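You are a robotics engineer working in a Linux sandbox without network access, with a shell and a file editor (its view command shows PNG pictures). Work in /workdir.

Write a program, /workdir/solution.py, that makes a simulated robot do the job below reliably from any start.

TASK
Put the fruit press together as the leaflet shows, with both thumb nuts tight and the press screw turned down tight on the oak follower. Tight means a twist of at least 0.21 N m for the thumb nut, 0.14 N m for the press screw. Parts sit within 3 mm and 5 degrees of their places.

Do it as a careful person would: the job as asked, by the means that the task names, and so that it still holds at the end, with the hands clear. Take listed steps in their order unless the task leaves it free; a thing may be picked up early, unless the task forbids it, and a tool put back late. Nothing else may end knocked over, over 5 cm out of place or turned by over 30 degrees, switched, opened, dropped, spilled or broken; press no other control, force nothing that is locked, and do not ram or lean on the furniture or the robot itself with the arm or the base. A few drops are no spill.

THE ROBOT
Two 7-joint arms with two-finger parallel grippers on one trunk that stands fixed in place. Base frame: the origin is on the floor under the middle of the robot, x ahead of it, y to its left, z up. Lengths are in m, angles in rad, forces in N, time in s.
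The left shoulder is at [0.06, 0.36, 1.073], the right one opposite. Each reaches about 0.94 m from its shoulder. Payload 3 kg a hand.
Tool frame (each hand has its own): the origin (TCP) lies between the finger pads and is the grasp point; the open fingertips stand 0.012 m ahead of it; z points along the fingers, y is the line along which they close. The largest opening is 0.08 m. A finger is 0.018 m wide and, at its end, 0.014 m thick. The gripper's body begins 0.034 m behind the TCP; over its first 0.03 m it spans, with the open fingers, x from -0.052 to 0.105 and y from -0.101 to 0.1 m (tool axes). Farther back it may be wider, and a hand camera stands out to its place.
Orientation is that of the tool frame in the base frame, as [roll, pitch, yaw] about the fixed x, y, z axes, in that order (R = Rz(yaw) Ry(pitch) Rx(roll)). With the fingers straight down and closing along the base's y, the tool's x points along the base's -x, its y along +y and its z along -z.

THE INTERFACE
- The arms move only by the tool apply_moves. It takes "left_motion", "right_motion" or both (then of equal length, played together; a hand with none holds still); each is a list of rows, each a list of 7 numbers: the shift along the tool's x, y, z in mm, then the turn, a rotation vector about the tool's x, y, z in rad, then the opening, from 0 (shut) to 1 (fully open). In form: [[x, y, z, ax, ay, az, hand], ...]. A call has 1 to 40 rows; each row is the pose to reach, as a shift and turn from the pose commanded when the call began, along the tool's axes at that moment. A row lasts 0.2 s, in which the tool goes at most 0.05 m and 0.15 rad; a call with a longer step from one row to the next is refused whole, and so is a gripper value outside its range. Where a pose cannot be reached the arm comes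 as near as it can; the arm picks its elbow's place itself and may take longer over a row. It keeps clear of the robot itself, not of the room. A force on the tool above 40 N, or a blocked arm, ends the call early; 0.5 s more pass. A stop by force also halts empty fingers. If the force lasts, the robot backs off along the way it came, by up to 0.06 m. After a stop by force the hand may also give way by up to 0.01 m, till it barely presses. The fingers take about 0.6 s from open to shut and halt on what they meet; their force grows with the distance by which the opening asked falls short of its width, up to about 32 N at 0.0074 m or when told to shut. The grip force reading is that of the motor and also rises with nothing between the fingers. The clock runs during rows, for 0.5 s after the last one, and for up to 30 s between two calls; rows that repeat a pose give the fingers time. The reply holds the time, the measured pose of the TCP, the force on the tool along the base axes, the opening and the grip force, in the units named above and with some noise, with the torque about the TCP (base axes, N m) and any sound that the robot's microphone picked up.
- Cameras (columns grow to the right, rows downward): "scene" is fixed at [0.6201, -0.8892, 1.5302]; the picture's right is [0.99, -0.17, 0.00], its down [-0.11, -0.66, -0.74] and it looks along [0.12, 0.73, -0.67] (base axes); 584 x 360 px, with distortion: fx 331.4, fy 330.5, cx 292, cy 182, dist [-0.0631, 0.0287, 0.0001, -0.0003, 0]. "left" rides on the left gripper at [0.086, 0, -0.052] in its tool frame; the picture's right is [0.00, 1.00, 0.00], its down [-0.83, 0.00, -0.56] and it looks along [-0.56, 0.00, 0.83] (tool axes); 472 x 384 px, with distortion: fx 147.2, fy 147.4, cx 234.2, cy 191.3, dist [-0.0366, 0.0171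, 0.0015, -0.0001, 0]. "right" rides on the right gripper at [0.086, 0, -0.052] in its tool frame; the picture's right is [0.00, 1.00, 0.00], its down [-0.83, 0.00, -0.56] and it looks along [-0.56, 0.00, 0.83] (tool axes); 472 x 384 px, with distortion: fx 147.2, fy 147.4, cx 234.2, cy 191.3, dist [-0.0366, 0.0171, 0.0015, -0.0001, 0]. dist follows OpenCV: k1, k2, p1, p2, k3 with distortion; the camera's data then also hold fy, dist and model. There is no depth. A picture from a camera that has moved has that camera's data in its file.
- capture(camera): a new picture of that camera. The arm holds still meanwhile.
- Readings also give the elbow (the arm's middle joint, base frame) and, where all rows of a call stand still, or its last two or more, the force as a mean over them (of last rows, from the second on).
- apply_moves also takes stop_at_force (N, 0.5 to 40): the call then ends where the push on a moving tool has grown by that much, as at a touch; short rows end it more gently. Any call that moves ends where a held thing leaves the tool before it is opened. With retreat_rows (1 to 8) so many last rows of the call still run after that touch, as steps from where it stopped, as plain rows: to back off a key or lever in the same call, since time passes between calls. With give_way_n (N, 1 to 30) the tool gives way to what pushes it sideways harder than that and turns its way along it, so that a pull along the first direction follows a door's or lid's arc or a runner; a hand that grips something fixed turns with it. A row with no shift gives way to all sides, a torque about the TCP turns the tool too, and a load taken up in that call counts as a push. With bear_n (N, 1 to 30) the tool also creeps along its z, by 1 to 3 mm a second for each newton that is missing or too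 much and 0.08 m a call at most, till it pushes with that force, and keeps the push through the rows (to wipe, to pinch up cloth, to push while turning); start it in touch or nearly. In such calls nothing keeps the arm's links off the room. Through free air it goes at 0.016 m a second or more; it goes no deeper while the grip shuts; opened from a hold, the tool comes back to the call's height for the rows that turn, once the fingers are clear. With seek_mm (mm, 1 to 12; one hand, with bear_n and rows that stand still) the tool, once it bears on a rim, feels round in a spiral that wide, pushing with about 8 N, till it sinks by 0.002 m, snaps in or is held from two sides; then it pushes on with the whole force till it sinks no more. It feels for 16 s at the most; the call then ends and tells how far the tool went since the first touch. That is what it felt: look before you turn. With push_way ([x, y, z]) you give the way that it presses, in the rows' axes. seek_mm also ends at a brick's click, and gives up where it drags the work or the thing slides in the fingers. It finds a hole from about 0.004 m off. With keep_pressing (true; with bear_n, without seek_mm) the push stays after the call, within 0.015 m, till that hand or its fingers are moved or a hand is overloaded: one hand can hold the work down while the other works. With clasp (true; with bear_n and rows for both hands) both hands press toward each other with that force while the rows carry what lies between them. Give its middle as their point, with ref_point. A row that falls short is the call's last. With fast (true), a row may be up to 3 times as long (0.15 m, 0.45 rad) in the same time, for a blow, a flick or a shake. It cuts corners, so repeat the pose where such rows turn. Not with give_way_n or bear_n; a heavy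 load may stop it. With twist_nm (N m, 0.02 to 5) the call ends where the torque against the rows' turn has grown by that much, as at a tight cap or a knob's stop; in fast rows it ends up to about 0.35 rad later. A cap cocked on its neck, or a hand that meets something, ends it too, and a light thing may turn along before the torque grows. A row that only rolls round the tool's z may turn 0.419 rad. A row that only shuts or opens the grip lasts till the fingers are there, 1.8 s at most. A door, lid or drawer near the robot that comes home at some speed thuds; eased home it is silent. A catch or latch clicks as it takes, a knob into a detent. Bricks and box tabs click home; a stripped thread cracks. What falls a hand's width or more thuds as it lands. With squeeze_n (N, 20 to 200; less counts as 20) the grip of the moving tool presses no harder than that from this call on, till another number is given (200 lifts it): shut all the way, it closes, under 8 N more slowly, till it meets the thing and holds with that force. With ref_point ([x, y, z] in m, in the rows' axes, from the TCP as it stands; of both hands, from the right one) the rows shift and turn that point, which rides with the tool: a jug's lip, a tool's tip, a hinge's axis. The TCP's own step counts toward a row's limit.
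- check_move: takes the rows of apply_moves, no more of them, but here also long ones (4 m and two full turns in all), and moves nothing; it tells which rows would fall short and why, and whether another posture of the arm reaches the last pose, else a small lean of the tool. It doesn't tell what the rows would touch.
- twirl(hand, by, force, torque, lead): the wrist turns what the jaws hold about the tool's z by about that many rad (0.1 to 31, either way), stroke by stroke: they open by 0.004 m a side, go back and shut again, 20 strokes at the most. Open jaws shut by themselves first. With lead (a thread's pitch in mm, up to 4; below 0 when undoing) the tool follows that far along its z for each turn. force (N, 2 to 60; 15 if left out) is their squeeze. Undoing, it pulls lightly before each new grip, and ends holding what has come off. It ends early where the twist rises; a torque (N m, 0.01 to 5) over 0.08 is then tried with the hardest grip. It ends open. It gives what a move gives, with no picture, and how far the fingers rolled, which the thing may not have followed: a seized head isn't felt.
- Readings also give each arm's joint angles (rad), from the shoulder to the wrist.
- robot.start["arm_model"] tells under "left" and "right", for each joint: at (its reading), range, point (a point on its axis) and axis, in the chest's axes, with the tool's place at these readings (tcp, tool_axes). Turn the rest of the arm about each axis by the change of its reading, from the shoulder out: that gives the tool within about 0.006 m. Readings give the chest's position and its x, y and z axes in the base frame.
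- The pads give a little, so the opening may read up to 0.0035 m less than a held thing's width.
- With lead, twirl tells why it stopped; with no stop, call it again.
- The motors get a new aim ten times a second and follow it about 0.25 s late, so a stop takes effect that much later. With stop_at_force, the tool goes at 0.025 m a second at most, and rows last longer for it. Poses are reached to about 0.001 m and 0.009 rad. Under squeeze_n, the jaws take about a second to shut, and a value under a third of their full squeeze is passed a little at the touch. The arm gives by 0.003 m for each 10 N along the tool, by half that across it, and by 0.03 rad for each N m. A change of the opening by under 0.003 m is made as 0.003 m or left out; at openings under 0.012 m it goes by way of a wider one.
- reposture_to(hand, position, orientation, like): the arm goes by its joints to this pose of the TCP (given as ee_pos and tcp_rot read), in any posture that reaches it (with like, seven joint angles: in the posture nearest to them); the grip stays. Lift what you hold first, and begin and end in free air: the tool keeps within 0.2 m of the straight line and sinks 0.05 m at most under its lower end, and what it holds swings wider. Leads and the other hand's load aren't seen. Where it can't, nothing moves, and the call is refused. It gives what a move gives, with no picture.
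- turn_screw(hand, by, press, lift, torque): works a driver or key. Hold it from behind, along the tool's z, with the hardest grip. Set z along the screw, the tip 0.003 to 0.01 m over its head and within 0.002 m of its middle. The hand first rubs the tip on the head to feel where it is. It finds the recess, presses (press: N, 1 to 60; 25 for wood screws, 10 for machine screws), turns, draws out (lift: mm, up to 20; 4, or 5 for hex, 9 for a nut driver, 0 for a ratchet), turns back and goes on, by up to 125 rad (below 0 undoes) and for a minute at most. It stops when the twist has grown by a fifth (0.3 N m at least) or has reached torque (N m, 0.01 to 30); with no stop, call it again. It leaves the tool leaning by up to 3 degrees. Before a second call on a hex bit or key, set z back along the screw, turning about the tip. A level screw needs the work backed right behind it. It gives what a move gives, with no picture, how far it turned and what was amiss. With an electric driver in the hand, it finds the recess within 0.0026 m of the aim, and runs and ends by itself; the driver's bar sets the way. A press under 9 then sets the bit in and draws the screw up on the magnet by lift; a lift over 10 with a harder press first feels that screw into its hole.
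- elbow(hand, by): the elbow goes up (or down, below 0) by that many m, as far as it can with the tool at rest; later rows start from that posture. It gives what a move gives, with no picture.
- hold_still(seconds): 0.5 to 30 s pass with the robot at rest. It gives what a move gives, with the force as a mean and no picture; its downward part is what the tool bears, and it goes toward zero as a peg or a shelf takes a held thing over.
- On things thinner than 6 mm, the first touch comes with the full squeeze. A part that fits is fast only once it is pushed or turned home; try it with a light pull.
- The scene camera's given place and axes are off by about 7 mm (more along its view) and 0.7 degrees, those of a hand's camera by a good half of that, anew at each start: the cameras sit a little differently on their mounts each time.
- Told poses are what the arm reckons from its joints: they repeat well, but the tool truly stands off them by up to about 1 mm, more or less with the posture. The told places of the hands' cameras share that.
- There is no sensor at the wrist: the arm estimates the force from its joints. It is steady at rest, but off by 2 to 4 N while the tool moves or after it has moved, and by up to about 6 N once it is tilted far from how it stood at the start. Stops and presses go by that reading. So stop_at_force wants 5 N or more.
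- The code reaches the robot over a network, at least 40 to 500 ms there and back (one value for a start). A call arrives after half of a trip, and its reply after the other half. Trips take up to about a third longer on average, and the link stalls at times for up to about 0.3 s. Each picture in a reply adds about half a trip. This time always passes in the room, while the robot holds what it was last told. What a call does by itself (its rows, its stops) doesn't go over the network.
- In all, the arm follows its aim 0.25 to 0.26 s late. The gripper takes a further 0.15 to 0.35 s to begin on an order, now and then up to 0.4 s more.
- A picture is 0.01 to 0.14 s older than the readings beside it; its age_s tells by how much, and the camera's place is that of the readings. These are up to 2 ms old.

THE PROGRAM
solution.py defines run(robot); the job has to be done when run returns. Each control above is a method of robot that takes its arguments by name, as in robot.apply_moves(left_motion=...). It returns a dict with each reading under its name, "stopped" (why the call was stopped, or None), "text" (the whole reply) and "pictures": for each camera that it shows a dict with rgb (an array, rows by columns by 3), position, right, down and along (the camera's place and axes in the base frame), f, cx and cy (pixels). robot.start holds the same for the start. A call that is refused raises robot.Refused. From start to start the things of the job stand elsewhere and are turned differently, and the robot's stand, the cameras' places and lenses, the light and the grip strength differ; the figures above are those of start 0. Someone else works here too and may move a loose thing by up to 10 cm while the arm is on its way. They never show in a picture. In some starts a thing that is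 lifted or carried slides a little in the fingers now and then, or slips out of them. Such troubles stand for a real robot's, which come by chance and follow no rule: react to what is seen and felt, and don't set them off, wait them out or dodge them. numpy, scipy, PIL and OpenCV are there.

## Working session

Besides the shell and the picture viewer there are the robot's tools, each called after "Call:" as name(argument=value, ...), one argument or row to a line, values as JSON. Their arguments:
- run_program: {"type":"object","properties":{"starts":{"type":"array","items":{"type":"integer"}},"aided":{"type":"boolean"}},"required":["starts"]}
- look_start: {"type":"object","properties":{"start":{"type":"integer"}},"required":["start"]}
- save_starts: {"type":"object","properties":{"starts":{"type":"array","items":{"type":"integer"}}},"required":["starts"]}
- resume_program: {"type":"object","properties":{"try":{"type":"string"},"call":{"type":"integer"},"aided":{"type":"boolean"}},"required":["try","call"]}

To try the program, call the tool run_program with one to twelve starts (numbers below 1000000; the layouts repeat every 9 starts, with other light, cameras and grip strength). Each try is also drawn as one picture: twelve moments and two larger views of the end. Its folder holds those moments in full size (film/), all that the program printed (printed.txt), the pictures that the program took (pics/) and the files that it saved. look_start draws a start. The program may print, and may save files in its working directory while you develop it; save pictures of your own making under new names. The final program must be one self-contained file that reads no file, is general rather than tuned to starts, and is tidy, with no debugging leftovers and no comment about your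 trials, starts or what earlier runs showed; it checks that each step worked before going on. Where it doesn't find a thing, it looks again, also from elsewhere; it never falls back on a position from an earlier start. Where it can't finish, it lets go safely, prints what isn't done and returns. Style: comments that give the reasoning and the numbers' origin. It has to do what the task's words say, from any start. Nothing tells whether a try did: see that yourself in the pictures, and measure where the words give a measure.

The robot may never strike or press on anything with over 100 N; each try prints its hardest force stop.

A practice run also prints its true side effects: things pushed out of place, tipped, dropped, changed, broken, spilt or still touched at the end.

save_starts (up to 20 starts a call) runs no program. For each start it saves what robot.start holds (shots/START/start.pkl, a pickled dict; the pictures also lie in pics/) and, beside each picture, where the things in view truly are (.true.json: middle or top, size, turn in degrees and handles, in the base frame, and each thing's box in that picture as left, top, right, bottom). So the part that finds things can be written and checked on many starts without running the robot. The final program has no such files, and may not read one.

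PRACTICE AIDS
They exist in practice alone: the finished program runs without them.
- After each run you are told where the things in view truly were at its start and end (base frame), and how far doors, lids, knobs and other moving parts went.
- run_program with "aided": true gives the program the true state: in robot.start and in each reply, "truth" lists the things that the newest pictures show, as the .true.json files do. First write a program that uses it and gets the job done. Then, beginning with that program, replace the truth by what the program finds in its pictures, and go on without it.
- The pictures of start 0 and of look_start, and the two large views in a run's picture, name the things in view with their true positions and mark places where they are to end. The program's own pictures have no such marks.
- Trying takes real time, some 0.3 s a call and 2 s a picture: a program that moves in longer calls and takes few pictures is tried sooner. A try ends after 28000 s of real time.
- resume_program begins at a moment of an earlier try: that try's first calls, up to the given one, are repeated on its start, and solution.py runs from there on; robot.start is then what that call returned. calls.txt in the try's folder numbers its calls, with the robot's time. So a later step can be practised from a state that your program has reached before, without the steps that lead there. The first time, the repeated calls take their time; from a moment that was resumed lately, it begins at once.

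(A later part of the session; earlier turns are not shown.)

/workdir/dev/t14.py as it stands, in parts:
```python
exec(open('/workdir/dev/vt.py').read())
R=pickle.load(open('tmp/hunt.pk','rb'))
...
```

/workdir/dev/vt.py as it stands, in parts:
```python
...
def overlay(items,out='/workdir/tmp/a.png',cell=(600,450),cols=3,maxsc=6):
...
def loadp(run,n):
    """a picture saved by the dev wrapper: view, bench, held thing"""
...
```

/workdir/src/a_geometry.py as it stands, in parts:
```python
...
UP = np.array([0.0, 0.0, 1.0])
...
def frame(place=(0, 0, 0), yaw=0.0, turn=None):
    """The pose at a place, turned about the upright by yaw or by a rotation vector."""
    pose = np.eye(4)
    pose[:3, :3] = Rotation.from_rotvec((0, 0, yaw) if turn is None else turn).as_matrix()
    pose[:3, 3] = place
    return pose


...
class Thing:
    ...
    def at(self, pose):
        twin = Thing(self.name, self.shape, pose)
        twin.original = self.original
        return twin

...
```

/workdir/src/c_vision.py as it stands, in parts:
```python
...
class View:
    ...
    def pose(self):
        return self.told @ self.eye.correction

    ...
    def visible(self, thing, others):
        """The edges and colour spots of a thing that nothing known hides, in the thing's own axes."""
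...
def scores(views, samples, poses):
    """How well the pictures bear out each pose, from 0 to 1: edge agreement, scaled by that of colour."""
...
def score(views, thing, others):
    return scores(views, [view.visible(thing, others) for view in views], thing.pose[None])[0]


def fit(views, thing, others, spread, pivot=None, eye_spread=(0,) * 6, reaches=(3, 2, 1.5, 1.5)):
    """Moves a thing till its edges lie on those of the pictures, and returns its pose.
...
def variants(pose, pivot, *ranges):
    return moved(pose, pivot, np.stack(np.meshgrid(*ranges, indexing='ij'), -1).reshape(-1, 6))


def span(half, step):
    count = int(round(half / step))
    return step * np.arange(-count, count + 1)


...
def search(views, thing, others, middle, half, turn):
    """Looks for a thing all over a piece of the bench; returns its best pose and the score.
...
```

```bash
cd /workdir; ls runs/024_start24/film; cat > dev/ends.py <<'E'
import sys,glob,cv2,numpy as np
ims=[]
for d in sorted(glob.glob(f'/workdir/runs/{sys.argv[1]}_*')):
    im=cv2.imread(d+'/film.png'); print(d,im.shape); break
E
python3 dev/ends.py 024; for s in 25 27 31 32; do echo "== $s"; grep -E '!!!!!|hunt|setdown|drag|force|blocked' runs/024_start$s/log.txt | cut -c1-200 | head -40; done
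```

```text
00_0s.png
01_45s.png
02_107s.png
03_168s.png
04_237s.png
05_341s.png
06_423s.png
07_593s.png
08_817s.png
09_1052s.png
10_1271s.png
11_1453s.png
/workdir/runs/024_start24 (1000, 1280, 3)
== 25
[28 58]    apply r 15 F [0.7257, -0.0116, 0.7828] [-0.1, -0.9, 3.1] 0.0 19.1 stopped in row 12 (right hand): the force on the tool change 
[47 125]    apply l 14 F [0.6751, -0.0207, 0.7898] [0.9, -0.9, -0.3] 0.021 28.3 stopped in row 14 (left hand): the force on the tool changed 
[74 183]    apply l 14 F [0.61, -0.031, 0.8818] [0.4, -0.3, 0.6] 0.012 27.6 stopped in row 9 (left hand): the force on the tool changed  
[78 190]    apply l 15 F [0.6104, -0.0315, 0.8663] [0.9, 1.0, 0.3] 0.012 28.1 stopped in row 15 (left hand): the force on the tool changed 
[104 245]    apply l 14 F [0.7068, 0.04, 0.8832] [1.1, 0.1, 0.4] 0.012 28.5 stopped in row 9 (left hand): the force on the tool changed  
[121 280]    apply l 14 F [0.6507, -0.081, 0.8789] [2.0, -1.5, 2.2] 0.0115 28.0 stopped in row 10 (left hand): the force on the tool changed 
[138 327]    apply l 14 F [0.6596, 0.0477, 0.8883] [0.4, -0.5, 0.3] 0.012 28.4 stopped in row 9 (left hand): the force on the tool changed  
[142 332]    apply l 14 F [0.6608, 0.0472, 0.8881] [0.9, -1.4, 0.8] 0.0118 27.8 stopped in row 8 (left hand): the force on the tool changed  
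[145 336]    apply l 14 F [0.661, 0.0475, 0.8883] [0.3, -1.4, 1.1] 0.0118 27.4 stopped in row 8 (left hand): the force on the tool changed  
[148 341]    apply l 14 F [0.6611, 0.0483, 0.8885] [1.0, -0.6, -0.5] 0.0118 27.8 stopped in row 8 (left hand): the force on the tool changed  
[151 345]    apply l 14 F [0.66, 0.0474, 0.8886] [0.5, -1.4, 1.1] 0.0118 27.9 stopped in row 8 (left hand): the force on the tool changed  
[154 350]    apply l 14 F [0.6596, 0.0474, 0.8883] [0.7, -0.7, 0.6] 0.0118 27.9 stopped in row 9 (left hand): the force on the tool changed  
[157 354]    apply l 14 F [0.6592, 0.0463, 0.8886] [0.7, -1.1, 1.1] 0.0118 28.1 stopped in row 8 (left hand): the force on the tool changed  
[160 359]    apply l 14 F [0.661, 0.0463, 0.8885] [-0.6, 0.3, 1.3] 0.0118 27.7 stopped in row 8 (left hand): the force on the tool changed  
[163 363]    apply l 14 F [0.6619, 0.0476, 0.8885] [-1.3, -1.1, 0.2] 0.0118 27.8 stopped in row 8 (left hand): the force on the tool changed  
[166 367]    apply l 14 F [0.6611, 0.0482, 0.8886] [-0.2, -1.2, 0.8] 0.0118 27.8 stopped in row 8 (left hand): the force on the tool changed  
[169 372]    apply l 14 F [0.6617, 0.0493, 0.8883] [0.6, -0.2, 1.3] 0.0118 27.9 stopped in row 8 (left hand): the force on the tool changed  
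[172 376]    apply l 14 F [0.661, 0.0495, 0.8883] [0.9, -1.4, 0.2] 0.0118 28.2 stopped in row 9 (left hand): the force on the tool changed  
[175 381]    apply l 14 F [0.6595, 0.0491, 0.8887] [0.9, -1.3, 1.7] 0.0118 28.2 stopped in row 8 (left hand): the force on the tool changed  
[178 385]    apply l 14 F [0.6583, 0.048, 0.8883] [1.2, -1.4, 0.9] 0.0115 28.1 stopped in row 8 (left hand): the force on the tool changed  
[181 390]    apply l 14 F [0.6593, 0.0476, 0.8883] [1.2, -1.7, 0.0] 0.0115 28.4 stopped in row 9 (left hand): the force on the tool changed  
[184 394]    apply l 14 F [0.6588, 0.0459, 0.8885] [0.4, -1.2, -0.1] 0.0115 28.3 stopped in row 9 (left hand): the force on the tool changed  
[187 399]    apply l 14 F [0.6589, 0.0459, 0.8884] [0.5, -1.9, 0.3] 0.0115 27.7 stopped in row 8 (left hand): the force on the tool changed  
[190 403]    apply l 14 F [0.6605, 0.046, 0.8884] [0.7, -1.8, 0.6] 0.0115 28.2 stopped in row 9 (left hand): the force on the tool changed  
[193 408]    apply l 14 F [0.6607, 0.0461, 0.8884] [1.6, -1.8, 1.6] 0.0115 28.1 stopped in row 8 (left hand): the force on the tool changed  
[196 412]    apply l 14 F [0.6615, 0.0466, 0.8884] [2.0, -2.4, 1.7] 0.0115 27.9 stopped in row 8 (left hand): the force on the tool changed  
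[199 416]    apply l 14 F [0.6628, 0.0471, 0.8885] [1.3, -1.3, 1.3] 0.0115 28.2 stopped in row 8 (left hand): the force on the tool changed  
[202 421]    apply l 14 F [0.6623, 0.0483, 0.8884] [0.6, -1.8, 0.7] 0.0115 28.0 stopped in row 8 (left hand): the force on the tool changed  
[205 425]    apply l 14 F [0.6629, 0.0497, 0.8883] [0.3, -2.0, 0.4] 0.0115 27.4 stopped in row 9 (left hand): the force on the tool changed  
[208 430]    apply l 14 F [0.6615, 0.0493, 0.8883] [0.4, -1.5, 0.9] 0.0115 28.2 stopped in row 8 (left hand): the force on the tool changed  
[211 434]    apply l 14 F [0.6607, 0.0495, 0.8885] [0.5, -2.0, 0.4] 0.0115 27.8 stopped in row 9 (left hand): the force on the tool changed  
[214 439]    apply l 14 F [0.6602, 0.0502, 0.8885] [0.8, -1.2, 2.2] 0.0115 27.8 stopped in row 8 (left hand): the force on the tool changed  
[217 443]    apply l 14 F [0.6588, 0.0502, 0.8883] [0.9, -0.8, 0.5] 0.0115 27.9 stopped in row 9 (left hand): the force on the tool changed  
[220 448]    apply l 14 F [0.6583, 0.0489, 0.8885] [0.5, -1.9, 1.6] 0.0115 27.9 stopped in row 9 (left hand): the force on the tool changed  
[223 452]    apply l 14 F [0.6578, 0.0484, 0.8884] [0.3, -1.2, 1.4] 0.0115 28.3 stopped in row 8 (left hand): the force on the tool changed  
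[226 457]    apply l 14 F [0.6571, 0.0473, 0.8884] [0.4, -1.3, 1.5] 0.0115 28.0 stopped in row 8 (left hand): the force on the tool changed  
[229 461]    apply l 14 F [0.658, 0.0465, 0.8885] [0.8, -1.4, 2.3] 0.0115 28.3 stopped in row 8 (left hand): the force on the tool changed  
[232 466]    apply l 14 F [0.6587, 0.0453, 0.8883] [1.6, -1.5, 0.1] 0.0115 27.8 stopped in row 8 (left hand): the force on the tool changed  
[235 470]    apply l 14 F [0.6593, 0.0449, 0.8882] [1.6, -0.6, 0.9] 0.0115 27.8 stopped in row 9 (left hand): the force on the tool changed  
[238 475]    apply l 14 F [0.6597, 0.0442, 0.8885] [1.5, -1.0, 0.4] 0.0115 27.6 stopped in row 8 (left hand): the force on the tool changed  
== 27
[28 57]    apply r 15 F [0.7362, -0.0411, 0.7815] [0.2, -0.1, 1.5] 0.0 32.4 stopped in row 11 (right hand): the force on the tool change 
[61 157]    apply l 14 F [0.7305, -0.0481, 0.866] [0.1, -1.0, 0.9] 0.012 42.5 stopped in row 14 (left hand): the force on the tool changed 
[87 215]    apply l 15 F [0.6381, -0.0869, 0.8659] [-0.3, -0.3, 2.7] 0.012 42.0 stopped in row 15 (left hand): the force on the tool changed 
[126 304]    apply l 14 F [0.6676, -0.0945, 0.8863] [-1.1, 0.3, 1.1] 0.012 41.9 stopped in row 9 (left hand): the force on the tool changed  
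[130 309]    apply l 14 F [0.6679, -0.0944, 0.8861] [0.4, -0.9, 0.0] 0.012 41.9 stopped in row 9 (left hand): the force on the tool changed  
[133 314]    apply l 14 F [0.6689, -0.0934, 0.885] [0.3, 0.1, 1.6] 0.012 42.6 stopped in row 9 (left hand): the force on the tool changed  
[136 318]    apply l 14 F [0.6683, -0.0926, 0.8845] [-0.6, -3.0, 2.1] 0.012 41.9 stopped in row 9 (left hand): the force on the tool changed  
[139 323]    apply l 14 F [0.6673, -0.0926, 0.8849] [-0.4, 0.5, -0.1] 0.012 42.0 stopped in row 9 (left hand): the force on the tool changed  
[142 328]    apply l 14 F [0.6677, -0.0931, 0.8703] [-0.1, -0.2, 1.9] 0.012 42.0 stopped in row 14 (left hand): the force on the tool changed 
[156 361]    apply r 15 F [0.7072, -0.0793, 0.8657] [0.6, -0.1, 1.6] 0.012 42.5 stopped in row 15 (right hand): the force on the tool change 
[195 442]    apply r 14 F [0.6118, 0.0103, 0.8656] [0.6, -0.6, 3.9] 0.012 41.5 stopped in row 14 (right hand): the force on the tool change 
[219 492]    apply l 13 F [0.6017, -0.049, 0.8926] [0.1, -0.2, -0.1] 0.0162 42.1 stopped in row 10 (left hand): the force on the tool changed 
[223 502]    apply l 23 F [0.6362, 0.0315, 0.8911] [-0.6, -0.4, 1.6] 0.0 30.8 stopped in row 23 (left hand): the force on the tool changed 
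[226 516]    apply r 23 F [0.6319, -0.0858, 0.8896] [0.3, -0.3, 1.9] 0.0 32.9 stopped in row 22 (right hand): the force on the tool change 
[238 548]    apply r 30 F [0.6663, -0.0289, 0.8955] [1.0, 0.1, 1.9] 0.0298 42.0 stopped in row 30 (right hand): the force on the tool change 
[270 625]    apply r 17 F [0.6661, -0.0297, 0.9398] [0.1, 1.8, -1.2] 0.0339 42.2 stopped in row 12 (right hand): the force on the tool change 
[274 630]    apply r 17 F [0.6662, -0.03, 0.9404] [0.5, 0.1, -1.3] 0.0339 42.5 stopped in row 12 (right hand): the force on the tool change 
[277 635]    apply r 17 F [0.6673, -0.0298, 0.94] [-0.1, -0.8, -1.3] 0.0339 42.0 stopped in row 12 (right hand): the force on the tool change 
[280 642]    apply r 17 F [0.6663, -0.0286, 0.9259] [1.7, 0.7, 0.0] 0.0339 42.3 stopped in row 17 (right hand): the force on the tool change 
[291 664]    apply r 13 F [0.6348, 0.0922, 0.9517] [1.5, 0.2, 1.7] 0.0293 42.3 stopped in row 11 (right hand): the force on the tool change 
[301 685]    apply r 13 F [0.6976, -0.1494, 0.9535] [-0.7, -0.1, 1.0] 0.0285 41.6 stopped in row 11 (right hand): the force on the tool change 
[310 868]    twirl l 0  [0.6165, 0.1138, 0.9382] [-4.6, 1.8, 2.9] 0.0 29.3 the force on the tool passed its limit at 40 N (the readings {'fingers rolled': 3.63, 'strokes': 3}
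[314 879]    apply l 18 F [0.6358, 0.0931, 0.9589] [-2.2, -0.8, 1.0] 0.0 29.0 stopped in row 16 (left hand): the force on the tool changed 
[314 879] !!!!! Mishap the thumb nut is not tight on its seat
[324 918]    apply l 18 F [0.6391, 0.0935, 0.9588] [0.0, -0.6, 1.1] 0.0 32.7 stopped in row 17 (left hand): the force on the tool changed 
[336 1121]    apply r 18 F [0.7004, -0.1476, 0.9575] [1.2, -0.2, 1.7] 0.0 31.9 stopped in row 17 (right hand): the force on the tool change 
[346 1144]    apply l 16 F [0.6706, -0.0267, 1.0137] [-0.6, -1.4, 0.7] 0.0525 42.2 stopped in row 14 (left hand): the force on the tool changed 
[359 1299]    apply r 25 F [0.6698, -0.027, 1.0176] [1.4, 1.0, 2.8] 0.0 32.3 stopped in row 25 (right hand): the force on the tool change 
== 31
[29 71]    apply l 15 F [0.7483, 0.014, 0.7826] [-0.6, -0.1, 1.4] 0.0 20.7 stopped in row 13 (left hand): the force on the tool changed 
[87 242]    apply l 14 F [0.6212, -0.0255, 0.8679] [0.2, 0.3, 1.2] 0.0119 27.2 stopped in row 14 (left hand): the force on the tool changed 
[100 273]    apply l 14 F [0.6925, 0.0712, 0.8828] [0.5, -0.3, 0.2] 0.0119 27.0 stopped in row 9 (left hand): the force on the tool changed  
[104 280]    apply l 14 F [0.6926, 0.0713, 0.8672] [-0.1, -0.4, 0.5] 0.0119 27.0 stopped in row 14 (left hand): the force on the tool changed 
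[130 345]    apply l 14 F [0.6726, -0.0606, 0.8876] [0.6, 0.4, -0.7] 0.0119 26.6 stopped in row 9 (left hand): the force on the tool changed  
[134 352]    apply l 14 F [0.6732, -0.0609, 0.8877] [0.7, 0.7, -0.5] 0.0119 26.9 stopped in row 9 (left hand): the force on the tool changed  
[137 357]    apply l 14 F [0.674, -0.0607, 0.8875] [0.9, -0.1, -2.4] 0.0119 27.0 stopped in row 9 (left hand): the force on the tool changed  
[140 362]    apply l 14 F [0.6727, -0.0608, 0.8877] [0.0, 0.1, -1.0] 0.0119 27.2 stopped in row 9 (left hand): the force on the tool changed  
[143 368]    apply l 14 F [0.6726, -0.0607, 0.8875] [0.7, -0.7, -0.4] 0.0119 27.1 stopped in row 9 (left hand): the force on the tool changed  
[146 373]    apply l 14 F [0.6722, -0.0601, 0.8877] [0.9, 0.7, -0.1] 0.0119 26.5 stopped in row 9 (left hand): the force on the tool changed  
[149 379]    apply l 14 F [0.6723, -0.061, 0.8876] [-0.6, 1.1, -0.2] 0.0119 27.1 stopped in row 9 (left hand): the force on the tool changed  
[152 384]    apply l 14 F [0.6736, -0.0613, 0.8873] [0.4, -0.6, -1.9] 0.0119 26.8 stopped in row 9 (left hand): the force on the tool changed  
[155 390]    apply l 14 F [0.6745, -0.0606, 0.8874] [0.8, -0.1, -0.6] 0.0119 27.0 stopped in row 9 (left hand): the force on the tool changed  
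[158 395]    apply l 14 F [0.674, -0.0609, 0.8874] [0.8, -0.4, -1.2] 0.0119 27.1 stopped in row 9 (left hand): the force on the tool changed  
[161 401]    apply l 14 F [0.6735, -0.0599, 0.8874] [1.0, -0.1, -1.3] 0.0119 27.3 stopped in row 9 (left hand): the force on the tool changed  
[164 406]    apply l 14 F [0.6726, -0.0597, 0.8872] [2.2, -0.5, -1.0] 0.0119 27.1 stopped in row 9 (left hand): the force on the tool changed  
[167 412]    apply l 14 F [0.6724, -0.0595, 0.8874] [1.4, 1.0, -0.3] 0.0119 27.2 stopped in row 9 (left hand): the force on the tool changed  
[170 417]    apply l 14 F [0.6712, -0.0595, 0.8874] [1.1, 0.9, -0.3] 0.0119 27.3 stopped in row 9 (left hand): the force on the tool changed  
[173 422]    apply l 14 F [0.6708, -0.0604, 0.8873] [1.7, 0.7, -0.2] 0.0119 26.5 stopped in row 9 (left hand): the force on the tool changed  
[176 428]    apply l 14 F [0.6714, -0.0619, 0.8873] [0.6, -0.1, -1.0] 0.0119 27.6 stopped in row 9 (left hand): the force on the tool changed  
[179 433]    apply l 14 F [0.6715, -0.0634, 0.8872] [1.2, -0.2, -0.5] 0.0119 26.7 stopped in row 9 (left hand): the force on the tool changed  
[182 438]    apply l 14 F [0.6724, -0.063, 0.8871] [-0.6, 0.5, -0.1] 0.0119 26.7 stopped in row 9 (left hand): the force on the tool changed  
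[185 444]    apply l 14 F [0.674, -0.0618, 0.8857] [0.9, 0.6, -0.4] 0.0119 26.8 stopped in row 9 (left hand): the force on the tool changed  
[188 449]    apply l 14 F [0.6742, -0.0626, 0.8868] [0.2, 0.5, -1.1] 0.0119 27.0 stopped in row 9 (left hand): the force on the tool changed  
[191 455]    apply l 14 F [0.675, -0.0603, 0.8751] [1.1, 0.2, -0.9] 0.0119 27.6 stopped in row 11 (left hand): the force on the tool changed 
[195 472]    apply r 18 F [0.6835, -0.0589, 0.8878] [-0.2, 0.5, 3.3] 0.0 21.2 stopped in row 18 (right hand): the force on the tool change 
[208 502]    apply r 15 F [0.6448, 0.0653, 0.8883] [0.5, 0.8, 1.6] 0.0119 26.6 stopped in row 9 (right hand): the force on the tool changed 
[212 508]    apply r 14 F [0.645, 0.0644, 0.8887] [-0.3, 1.3, 0.6] 0.0119 26.6 stopped in row 9 (right hand): the force on the tool changed 
[215 514]    apply r 14 F [0.6461, 0.0642, 0.8885] [-0.5, 1.2, 1.8] 0.0119 26.6 stopped in row 9 (right hand): the force on the tool changed 
[218 519]    apply r 14 F [0.6448, 0.0653, 0.8883] [2.1, 2.3, 0.0] 0.0119 26.8 stopped in row 9 (right hand): the force on the tool changed 
[221 524]    apply r 14 F [0.6444, 0.0652, 0.8884] [1.9, 1.6, 0.7] 0.0119 27.2 stopped in row 9 (right hand): the force on the tool changed 
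[224 530]    apply r 14 F [0.6438, 0.064, 0.8886] [0.2, -0.1, 0.0] 0.0119 27.5 stopped in row 9 (right hand): the force on the tool changed 
[227 535]    apply r 14 F [0.6437, 0.0641, 0.8885] [0.1, 1.1, 0.5] 0.0119 26.9 stopped in row 9 (right hand): the force on the tool changed 
[230 541]    apply r 14 F [0.6453, 0.0635, 0.8882] [0.0, 1.2, 0.0] 0.0119 26.7 stopped in row 9 (right hand): the force on the tool changed 
[233 546]    apply r 14 F [0.6466, 0.0647, 0.8882] [1.3, 1.3, -0.2] 0.0119 27.6 stopped in row 9 (right hand): the force on the tool changed 
[236 552]    apply r 14 F [0.6462, 0.0657, 0.8882] [1.3, 0.3, 0.5] 0.0119 27.3 stopped in row 9 (right hand): the force on the tool changed 
[239 557]    apply r 14 F [0.6464, 0.0657, 0.8881] [0.8, 0.1, 1.3] 0.0119 26.8 stopped in row 9 (right hand): the force on the tool changed 
[242 562]    apply r 14 F [0.6447, 0.0666, 0.8882] [0.7, 0.1, 1.6] 0.0119 26.9 stopped in row 9 (right hand): the force on the tool changed 
[245 568]    apply r 14 F [0.6444, 0.066, 0.8879] [-0.5, 0.2, 2.1] 0.0119 27.3 stopped in row 9 (right hand): the force on the tool changed 
[248 573]    apply r 14 F [0.6438, 0.0655, 0.8881] [0.6, 0.7, 0.6] 0.0119 27.2 stopped in row 9 (right hand): the force on the tool changed 
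== 32
[28 57]    apply r 15 F [0.7628, -0.0788, 0.7825] [1.5, -0.7, -0.3] 0.0 34.5 stopped in row 13 (right hand): the force on the tool change 
[46 123]    apply l 14 F [0.681, -0.0666, 0.7896] [-0.9, 0.7, 1.6] 0.0209 44.4 stopped in row 14 (left hand): the force on the tool changed 
[60 153]    apply l 15 F [0.6159, -0.0686, 0.8666] [-0.8, 2.3, 1.3] 0.012 45.1 stopped in row 15 (left hand): the force on the tool changed 
[67 166] !!!!! Mishap the stave slipped out of the fingers
[74 179] hunt stave 0.2 [0.6838 0.2145 0.801 ] tilt 0 worth 0.60
[81 205] hunt stave 0.02 [0.6838 0.2145 0.801 ] tilt 0 worth 0.58
[107 271]    apply l 14 F [0.6432, -0.1238, 0.8773] [5.2, -3.0, 2.6] 0.012 45.2 stopped in row 10 (left hand): the force on the tool changed 
[111 285]    apply r 18 F [0.653, -0.1273, 0.8873] [0.2, -0.8, 1.0] 0.0 35.0 stopped in row 18 (right hand): the force on the tool change 
[124 316]    apply l 14 F [0.6771, -0.0016, 0.8807] [2.0, 0.8, 1.9] 0.0113 45.2 stopped in row 11 (left hand): the force on the tool changed 
[128 330]    apply r 18 F [0.6943, -0.0038, 0.8924] [0.3, 0.4, -1.9] 0.0 35.0 stopped in row 14 (right hand): the force on the tool change 
[128 330] !!!!! Mishap the stave is not on its seat
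[135 342] hunt stave 0.2 [ 0.6899 -0.0035  0.823 ] tilt 0 worth 0.59
[142 366] hunt stave 0.02 [ 0.6899 -0.0035  0.823 ] tilt 0 worth 0.57
[157 417]    apply l 15 F [0.7243, -0.0184, 0.8676] [-1.4, 1.7, 2.5] 0.0113 45.0 stopped in row 15 (left hand): the force on the tool changed 
[210 533]    apply r 14 F [0.6534, -0.0107, 0.8671] [-0.3, 1.0, -0.2] 0.012 45.6 stopped in row 14 (right hand): the force on the tool change 
[223 560]    apply r 14 F [0.6256, -0.0345, 0.8666] [-0.1, -0.9, -0.6] 0.012 44.8 stopped in row 14 (right hand): the force on the tool change 
[236 588]    apply r 14 F [0.7439, -0.0892, 0.866] [0.4, 0.6, 1.5] 0.012 45.4 stopped in row 14 (right hand): the force on the tool change 
[247 612]    apply l 13 F [0.614, -0.0859, 0.8928] [0.1, 1.5, -0.7] 0.0166 44.6 stopped in row 11 (left hand): the force on the tool changed 
[251 628]    apply r 22 F [0.6478, -0.0068, 0.8904] [-0.5, 2.2, -0.2] 0.0 35.1 stopped in row 22 (right hand): the force on the tool change 
[253 636]    apply r 23 F [0.6463, -0.1275, 0.8903] [1.2, 0.5, -0.5] 0.0 35.3 stopped in row 22 (right hand): the force on the tool change 
[255 646]    apply r 23 F [0.7516, -0.0701, 0.8903] [0.4, -1.0, -0.4] 0.0 34.9 stopped in row 23 (right hand): the force on the tool change 
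[265 670]    apply r 30 F [0.6821, -0.0701, 0.8976] [0.1, 0.8, -1.2] 0.0298 45.0 stopped in row 30 (right hand): the force on the tool change 
[286 718]    apply l 31 F [0.7163, 0.0529, 1.0145] [-2.3, 1.3, -0.9] 0.0202 45.2 stopped in row 9 (left hand): the force on the tool changed  
[290 723]    apply l 31 F [0.7161, 0.052, 1.0147] [0.4, 2.2, 0.0] 0.0202 44.5 stopped in row 9 (left hand): the force on the tool changed  
[293 727]    apply l 28 F [0.7175, 0.0522, 1.0145] [1.7, 0.0, -0.3] 0.0202 44.7 stopped in row 9 (left hand): the force on the tool changed  
[296 732]    apply l 31 F [0.7162, 0.0535, 1.0145] [-0.7, 1.9, 0.6] 0.0202 45.8 stopped in row 9 (left hand): the force on the tool changed  
[299 736]    apply l 28 F [0.7157, 0.0526, 1.0147] [0.5, 0.9, 1.6] 0.0202 44.5 stopped in row 9 (left hand): the force on the tool changed  
[302 740]    apply l 31 F [0.7159, 0.0519, 1.0145] [0.5, 0.5, -0.2] 0.0202 44.5 stopped in row 9 (left hand): the force on the tool changed  
[305 745]    apply l 31 F [0.7162, 0.0514, 1.0146] [-0.2, 0.0, 1.9] 0.0202 44.8 stopped in row 9 (left hand): the force on the tool changed  
[308 753]    apply l 31 F [0.7173, 0.0504, 0.9266] [0.6, -1.5, -1.6] 0.0202 44.5 stopped in row 29 (left hand): the force on the tool changed 
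[319 776]    apply r 17 F [0.6833, -0.0696, 0.9481] [2.6, 0.6, -6.5] 0.034 44.9 stopped in row 11 (right hand): the force on the tool change 
[323 781]    apply r 10 F [0.6847, -0.0705, 0.9497] [-1.2, 1.3, -6.4] 0.034 45.1 stopped in row 7 (right hand): the force on the tool changed 
[326 785]    apply r 17 F [0.6842, -0.0705, 0.9506] [-0.5, 2.0, -1.8] 0.034 44.7 stopped in row 10 (right hand): the force on the tool change 
[329 790]    apply r 17 F [0.6833, -0.0698, 0.9506] [-0.8, -2.4, -3.8] 0.034 44.7 stopped in row 10 (right hand): the force on the tool change 
[332 795]    apply r 17 F [0.6821, -0.0695, 0.9404] [0.7, -1.8, -3.5] 0.034 44.8 stopped in row 12 (right hand): the force on the tool change 
[335 802]    apply r 17 F [0.6821, -0.0695, 0.926] [2.1, 1.0, -1.8] 0.034 44.6 stopped in row 17 (right hand): the force on the tool change 
[356 843]    apply r 13 F [0.6471, -0.1894, 0.961] [-1.5, 0.1, -0.8] 0.0292 45.1 stopped in row 7 (right hand): the force on the tool changed 
[360 847]    apply r 13 F [0.6466, -0.1893, 0.9607] [2.3, 1.3, -0.9] 0.0292 45.0 stopped in row 8 (right hand): the force on the tool changed 
[363 851]    apply r 13 F [0.6482, -0.1883, 0.9622] [0.2, 0.0, -1.1] 0.0292 45.3 stopped in row 7 (right hand): the force on the tool changed 
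[366 855]    apply r 13 F [0.648, -0.1883, 0.962] [2.3, -0.4, -0.3] 0.0292 45.2 stopped in row 7 (right hand): the force on the tool changed 
```

View /workdir/runs/024_start31/film.png

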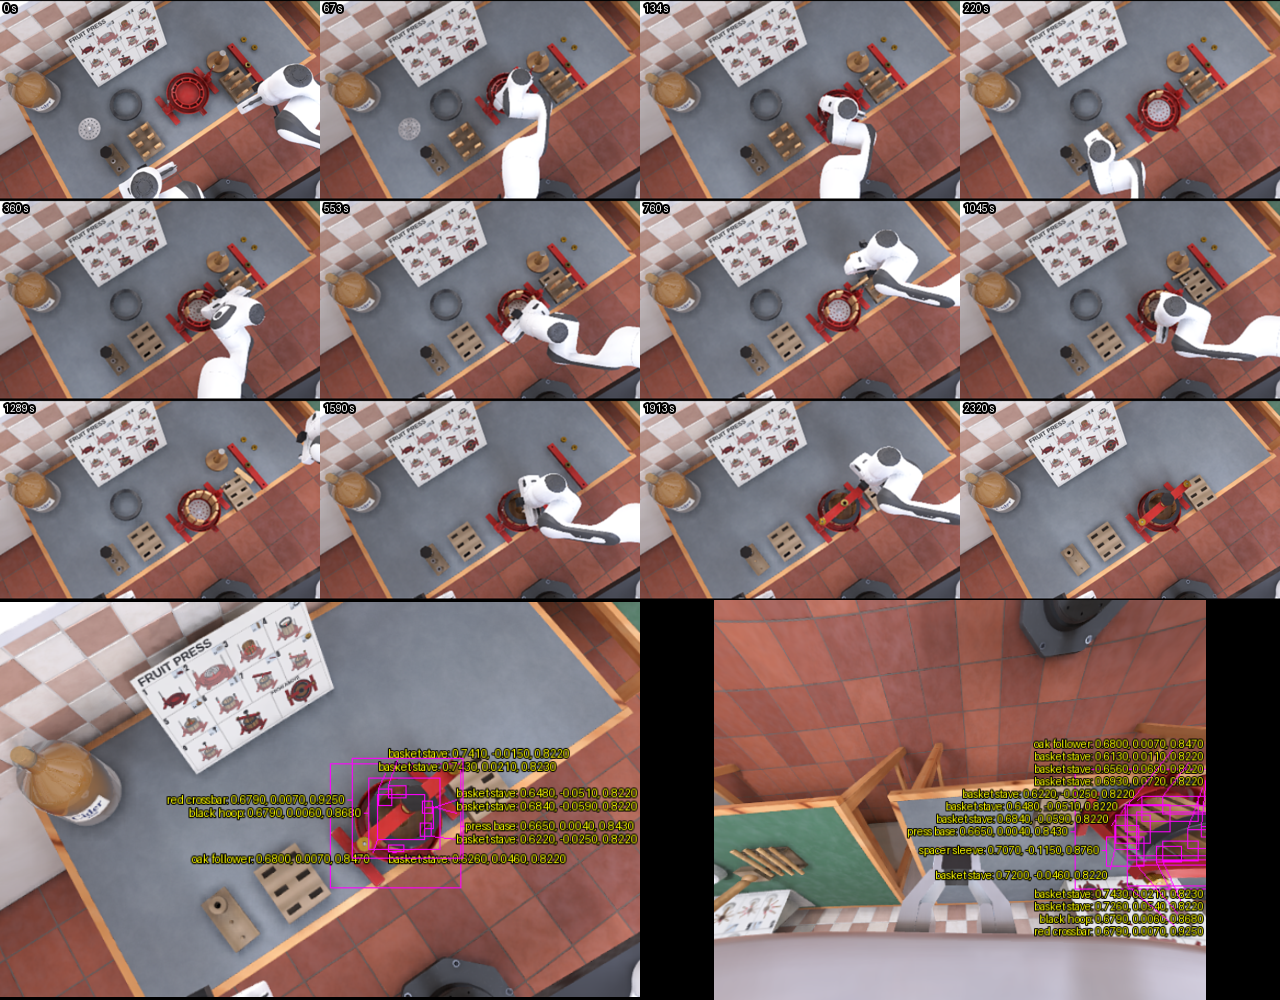

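```bash
cd /workdir; cat > dev/inh.py <<'E'
import re,sys,glob,numpy as np
for d in sorted(glob.glob(f'/workdir/runs/{sys.argv[1]}*')):
    L=open(d+'/log.txt').read().split('\n')
    for i,l in enumerate(L):
        m=re.search(r'inhand ([a-z ]+) \[(.*?)\] \[(.*?)\] (.*)',l)
        if m:
            t,r=np.array(m[2].split(),float),np.array(m[3].split(),float)
            n=0
            for k in L[i+1:]:
                if '=====' in k or 'inhand' in k: break
                n+='felt' in k
            if abs(t).max()>2.5 or abs(r).max()>30 or n>4: print(d[-2:],l.split()[0][1:],m[1],t,r,m[4],'felt',n)
E
python3 dev/inh.py 024;  grep -E '!!!!!|hunt|setdown|drag|take stave' runs/024_start31/log.txt | cut -c1-150 | tail -n +7
```

```text
24 98 stave [ 0.6 -1.2 -2. ] [41. -2. -0.] 0.45 felt 3
24 115 stave [-0.1 -0.8 -1.2] [22.  1.  0.] 0.49 felt 6
24 251 sleeve [0.4 0.3 0.1] [ 1. -1.  0.] 0.4 felt 8
24 299 crossbar [0.1 0.1 0. ] [-0.  2.  0.] 0.58 felt 17
25 116 stave [ 0.  -0.8 -3.4] [59. -0.  0.] 0.32 felt 2
25 133 stave [-0.3 -3.  -1.8] [39.  1.  0.] 0.24 felt 39
25 253 stave [ 0.2  7.5 -0.6] [21. -0. -0.] 0.42 felt 0
25 279 stave [-0.1 -1.9 -2.8] [61.  0.  0.] 0.32 felt 10
25 442 crossbar [ 1.  -0.1 -5.7] [ 0.  3. -0.] 0.22 felt 4
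26 143 stave [-0.3  3.3  0.7] [-20.   1.  -0.] 0.37 felt 4
26 220 hoop [-3.2  2.   1.7] [-2.  5. -0.] 0.3 felt 1
26 259 sleeve [ 1.9 -0.4 -2.9] [1. 1. 0.] 0.5 felt 1
26 270 crossbar [-2.7 -0.  -1. ] [ 0.  1. -1.] 0.41 felt 9
27 121 stave [-0.1 -2.7 -0.8] [22. -0. -0.] 0.55 felt 7
27 217 hoop [1.  4.1 1.7] [4. 2. 0.] 0.36 felt 1
28 86 stave [-0.2  0.7 -0.1] [1. 0. 0.] 0.48 felt 5
28 109 stave [ 0.1 -0.2  0.1] [ 2. -0. -0.] 0.49 felt 6
28 162 stave [-0.1  1.4 -1.3] [-40.   0.  -0.] 0.44 felt 2
28 287 crossbar [ 2.2 -0.2 -7.8] [-0.  1. -2.] 0.21 felt 0
29 100 stave [-0.1 -0.2  0. ] [-1.  0.  0.] 0.31 felt 6
29 126 stave [-0.4 -0.3 -1.6] [79.  2.  0.] 0.61 felt 2
29 143 stave [-0.  -1.4 -1.7] [41. -0.  0.] 0.47 felt 2
29 260 sleeve [ 2.8 -1.8 -3. ] [ 1.  2. -0.] 0.54 felt 7
30 157 stave [ 0.  -0.6 -2.2] [41.  0. -0.] 0.5 felt 3
30 283 follower [ 0.   0.2 -2.7] [-0.  3.  0.] 0.52 felt 1
31 125 stave [-0.3 -4.4 -2.2] [39.  1.  0.] 0.29 felt 22
31 203 stave [ 0.2  2.1 -3.8] [-62.  -1.   0.] 0.44 felt 39
31 323 stave [-0.2  5.4  4.5] [20.  1.  0.] 0.28 felt 0
31 349 stave [ 0.   0.9 -2.2] [-60.  -0.   0.] 0.39 felt 2
31 629 sleeve [ 1.2 -1.  -3. ] [ 9. 18. -0.] 0.28 felt 1
32 102 stave [-0.1 -0.9 -2.4] [79.  0.  0.] 0.52 felt 2
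32 119 stave [ 0.  -0.4 -3.2] [100.  -0.  -0.] 0.47 felt 2
32 284 sleeve [ 3.2 -1.  -2.9] [ -5. -18.  -0.] 0.4 felt 8
32 317 crossbar [0.2 0.3 0.1] [-0. -2. -1.] 0.63 felt 6
32 354 thumb nut [-0.2 -0.  -0.1] [-0.  0.  0.] 0.51 felt 14
[195 472] take stave right [ 0.755 -0.199  0.847  1.692 -0.054  0.447] tilt 0 width 0.012
[321 706] !!!!! Mishap the stave does not go in
[321 706] setdown stave [ 0.7552 -0.1967  0.7486] tilt 0 [ 0.756 -0.208  0.851  1.693 -0.063  0.508]
[334 736] hunt stave 0.2 [ 0.7487 -0.1455  0.7785] tilt 81 worth 0.60
[341 760] hunt stave 0.02 [ 0.7487 -0.1456  0.7794] tilt 100 worth 0.66
[341 760] take stave right [ 0.704 -0.206  0.847  1.693 -0.055  0.447] tilt 0 width 0.012
[358 821] take stave right [ 0.652 -0.209  0.845  1.694  0.     0.   ] tilt 0 width 0.012
[372 862] take stave right [ 0.749 -0.148  0.785  1.678 -0.014  0.201] tilt 80 width 0.012
[378 879] setdown stave [ 0.7077 -0.465   0.7406] tilt 0 [ 0.703 -0.462  0.796  2.468  0.938 -0.748]
[379 882] !!!!! Mishap the stave slipped out of the fingers
[386 897] hunt stave 0.2 [ 0.7078 -0.2692  0.8142] tilt 176 worth 0.39
[393 924] hunt stave 0.02 [ 0.7123 -0.2656  0.7931] tilt 0 worth 0.20
[400 950] hunt stave 0.2 [ 0.7944 -0.1898  0.7566] tilt 90 worth 0.61
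[407 976] hunt stave 0.02 [ 0.7946 -0.1899  0.7566] tilt 90 worth 0.61
[407 976] take stave right [ 0.711 -0.264  0.845  1.691  0.     0.   ] tilt 0 width 0.012
[421 1019] take stave right [ 0.66  -0.271  0.845  1.693  0.     0.   ] tilt 0 width 0.012
[434 1052] drag stave [ 0.7946 -0.1899  0.7566]
[447 1086] hunt stave 0.2 [ 0.7989 -0.2286  0.7566] tilt 90 worth 0.57
[454 1114] hunt stave 0.02 [ 0.7992 -0.2289  0.7566] tilt 90 worth 0.62
[454 1114] drag stave [ 0.7992 -0.2289  0.7566]
[468 1160] hunt stave 0.2 [ 0.7991 -0.2617  0.757 ] tilt 91 worth 0.64
[475 1187] hunt stave 0.02 [ 0.7986 -0.2618  0.7557] tilt 89 worth 0.73
[475 1187] drag stave [ 0.7986 -0.2618  0.7557]
[488 1227] hunt stave 0.2 [ 0.8032 -0.2614  0.7466] tilt 90 worth 0.59
[495 1256] hunt stave 0.02 [ 0.8024 -0.2621  0.7466] tilt 90 worth 0.70
[495 1256] take stave right [ 0.805 -0.282  0.758  1.713 -0.061  0.425] tilt 90 width 0.032
[501 1276] setdown stave [ 0.7077 -0.465   0.8456] tilt 180 [ 0.712 -0.454  0.813  1.19  -0.425 -1.06 ]
[502 1278] !!!!! Mishap the stave slipped out of the fingers
[509 1293] hunt stave 0.2 [ 0.7352 -0.2922  0.7466] tilt 90 worth 0.50
[516 1320] hunt stave 0.02 [ 0.7357 -0.2927  0.7466] tilt 90 worth 0.60
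[516 1320] take stave right [ 0.772 -0.279  0.759  0.37   0.027  0.011] tilt 90 width 0.032
[522 1342] setdown stave [ 0.6654 -0.496   0.7466] tilt 90 [ 0.739 -0.442  0.759  0.632  0.024  0.017]
[535 1369] hunt stave 0.2 [ 0.709  -0.4654  0.7466] tilt 90 worth 0.42
[542 1391] hunt stave 0.02 [ 0.7089 -0.4653  0.7466] tilt 90 worth 0.64
[542 1391] take stave right [ 0.693 -0.477  0.758  0.643  0.343  0.257] tilt 90 width 0.032
[547 1410] setdown stave [ 0.7077 -0.465   0.8456] tilt 180 [ 0.712 -0.454  0.813  1.167 -0.449 -1.05 ]
[560 1438] hunt stave 0.2 [ 0.7065 -0.4671  0.7931] tilt 0 worth 0.58
[567 1461] hunt stave 0.02 [ 0.7067 -0.467   0.7931] tilt 0 worth 0.65
[567 1461] take stave right [ 0.707 -0.467  0.837 -0.396 -0.     0.   ] tilt 0 width 0.012
```

```bash
cd /workdir; export OMP_NUM_THREADS=1; grep -A14 'def measure_load' tmp/src_023/f_job.py; cat > dev/t15.py <<'E'
exec(open('/workdir/dev/vt.py').read())
items=[]
for a in sys.argv[2:]:
    s,n=a.split('/'); v,b,held=loadp(f'{sys.argv[1]}_start{s}',int(n)); views=[v]; others=b.things; pads=v.hand.pose@frame(0.006*UP)
    poses = variants(held.pose, pads, span(0.006, 0.001), [0], span(0.008, 0.001), [0], span(0.24, 0.02), [0])
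    slid = held.at(poses[scores(views, [view.visible(held, others) for view in views], poses).argmax()])
    kept, slid = (twin.at(fit(views, twin, others, (0.0007, 0.0003, 0.0003, 0.003, 0.005, 0.003), pads)) for twin in (held, slid))
    for t in kept,slid: items.append((v,[t],others,f'{a} {score(views,t,others):.2f}'))
overlay(items,cell=(375,330),cols=4,maxsc=7)
E
python3 dev/t15.py 024 25/133 31/203 32/119 29/126 32/284 25/442
```

```text
(no output)
```

View /workdir/tmp/a.png

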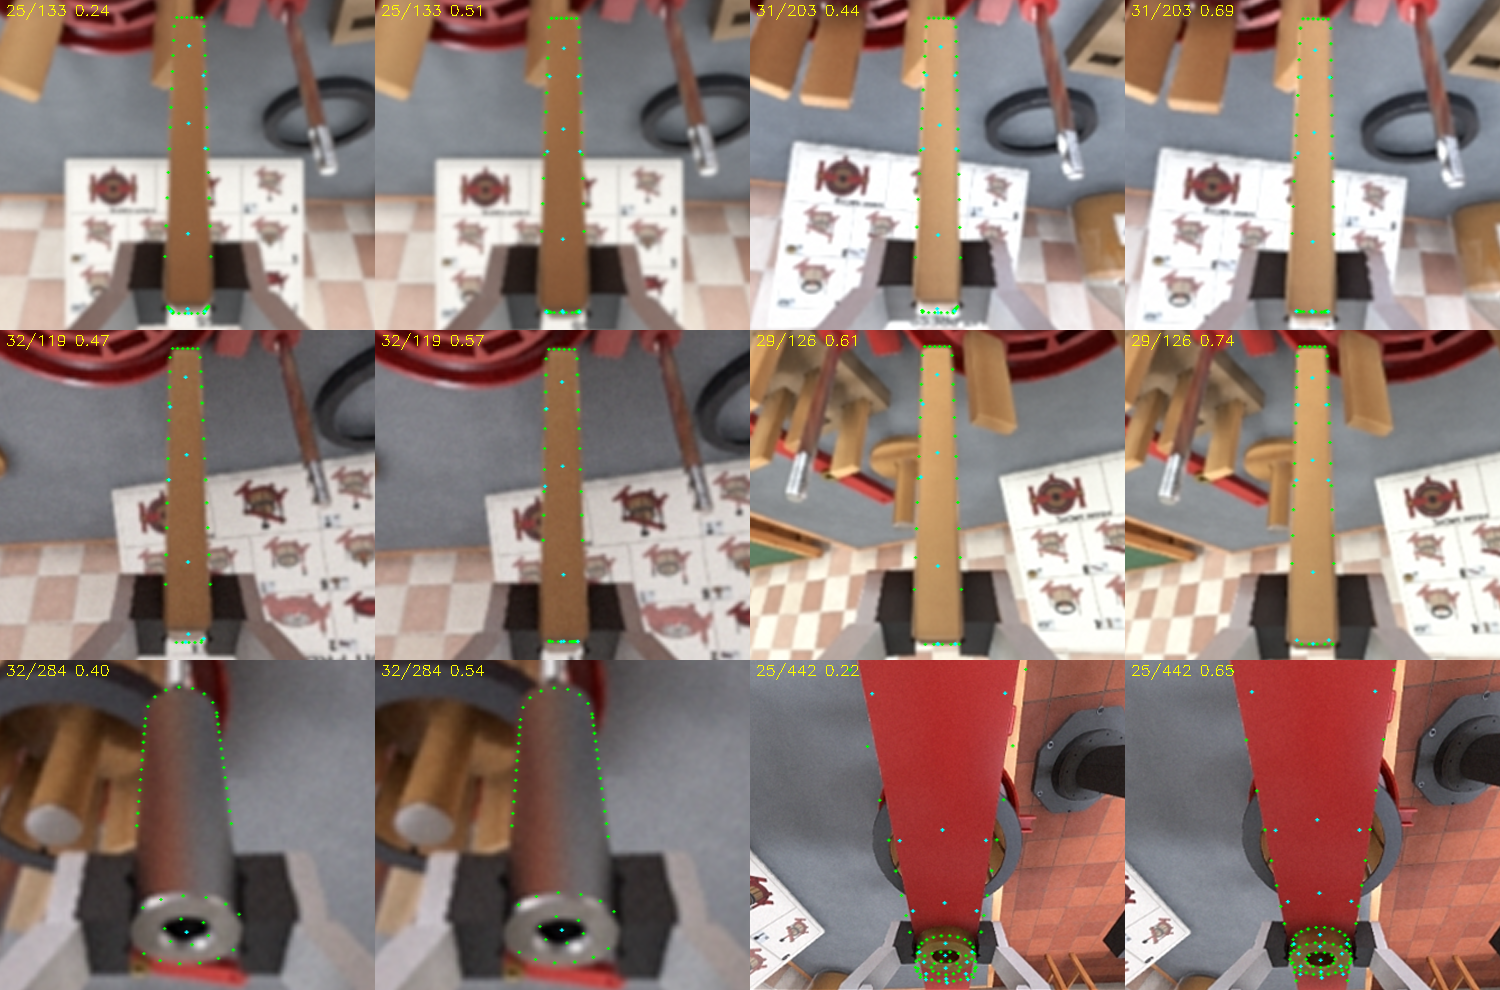

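```bash
cd /workdir; export OMP_NUM_THREADS=1; grep -n -A16 'def measure' tmp/src_023/f_job.py | head -30; cat dev/felt.py; python3 dev/felt.py 024 | cut -c1-400
```

```text
275:    def measure(self, arm, first):
276-        """One picture shows how the part sits in the fingers and where the base stands. As both come
277-        from the same picture, what is left of the camera's and the arm's errors drops out."""
278-        views, bench = [arm.look()], self.bench
279-        held = arm.load.at(arm.pose @ arm.load.pose)
280-        # Between two flat pads a part can only slide along them and turn about their middle.
281-        pads = arm.pose @ frame(0.006 * UP)
282-        if first:
283-            held.pose = fit(views, held, bench.things, (0.0007, 0.0003, 0.0003, 0.003, 0.005, 0.003), pads)
284-        arm.load.pose = inverse(arm.pose) @ held.pose
285-        self.check_base(views, held.place, held)
286-
287-    def check_base(self, views, place, *held):
288-        """Brings the base's pose up to date, most exactly at one place. Parts hide much of it, so less proof will do."""
289-        bench, base = self.bench, self.bench.base
290-        whole, others = base.laden(), [*bench.apart_from(base), *held]
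291-        pose = fit(views, whole, others, (0.0015, 0.0015, 0, 0, 0, 0.002), frame(place), reaches=(4, 3, 2, 1.5))
import sys,glob,re,collections
R=collections.defaultdict(list)
for r in sys.argv[1:]:
  for f in sorted(glob.glob(f'runs/{r}*/log.txt')):
    cur=None
    for l in open(f):
        m=re.search(r'\] lower ([a-z ]+) \[',l)
        if m: cur=[]; R[m.group(1)].append((f.split('/')[1].split('start')[1],cur))
        m=re.search(r'\] felt [a-z ]+ (True|False) \[(.*?)\]',l)
        if m: cur.append(('' if m.group(1)=='True' else '~')+m.group(2).split()[2])
for k,v in R.items():
    if k=='stave': v=[x for x in v if len(x[1])!=2 or abs(float(x[1][1].strip('~')))>1.5]
    print(k,' | '.join(s+': '+' '.join(c if len(c)<9 else c[:4]+[f'..{len(c)}..']+c[-2:]) for s,c in v))
drain disc 24: 2.3 | 25: 0.7 | 26: ~0.3 | 27: ~0.6 | 28: ~-0.1 | 29: ~0.3 | 30: ~0.7 | 31: ~0.5 | 32: 0.1
stave 24: ~24.3 14.9 ~1.2 | 24: ~24.7 15.4 14.6 14.7 15.5 ~-1.2 | 25: ~23.7 15.3 -0.2 | 25: ~24.7 16.4 ~0.2 | 25: ~24.5 6.4 | 25: ~24.9 17.3 17.1 17.3 ..39.. 17.3 17.4 | 25: ~24.3 16. 16.1 15.9 ..10.. 15.9 4.4 | 25: ~24.6 16.6 0.1 | 26: ~25. 16.3 16.3 0.8 | 26: ~24.9 16.4 15.4 1.2 | 26: ~24.3 16.2 0.4 | 27: ~24.3 17.4 17.1 16.1 15.6 16. 1.4 | 28: ~24.6 16. 0.2 | 28: ~25.1 16.5 16.9 18.7 0.8 | 28: 
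hoop 24: ~7.9 | 25: 11.5 | 26: 13.2 | 27: 15. | 28: 14.4 | 29: 13.5 | 30: 10.5 | 31: 13.5 | 32: 13.2
follower 24: ~0.9 | 25: 0.5 | 26: 1.1 | 27: 0.8 | 28: ~0.4 | 29: 0.9 | 30: -0.1 | 31: 0.7 | 32: 0.5
sleeve 24: 105.9 105.9 105.8 106.3 106.2 106.2 106.4 ~10.1 | 24: 71.7 33.1 | 25: ~9.7 | 25: 45.4 | 26: ~10.4 | 26: 67.2 | 27: ~10.1 | 27: ~10.2 | 28: ~10.2 | 28: ~10.3 | 29: 103. 102.7 102.4 102.7 102.6 100. 64.7 | 29: ~10.5 | 30: ~10.8 | 30: 85.4 ~10.4 | 31: ~9.6 | 31: 21.4 | 32: ~10.1 | 32: 103.1 103.3 103.1 103.1 103.3 103.1 103.2 15.2
crossbar 24: 33.7 11.3 29.4 30.2 ..17.. 38.8 5.4 | 25: 32.9 12.7 33. ~-1.3 | 26: 34.3 34.2 33.8 13.8 ..9.. 20.1 0.1 | 27: 13.9 14.5 14.1 -0. | 28: ~1.5 | 29: 33.9 33.8 33.9 ~-0.2 | 30: 34.1 ~0.1 | 31: 0.2 | 32: 21.7 23.3 24.2 24.2 14. -0.4
thumb nut 24: 7.3 | 24: 9.5 | 25: 7.9 | 25: 7.1 | 26: 7.4 | 26: 7.5 | 27: 7.3 | 27: 8.1 | 28: 15.5 8.1 | 28: 7.9 | 29: 7.7 | 29: 7.4 | 30: 7.2 | 30: 8.6 | 31: 7.7 | 31: 7.8 | 32: ~7.7 | 32: 15.4 15.1 16.6 16.4 ..14.. 16.4 8.1
press screw 24: 17. | 25: 16.6 | 26: 16.7 | 27: 16.9 | 28: 16.7 | 29: 16.2 | 30: 16.7 | 31: 17.4 | 32: 16.7
```

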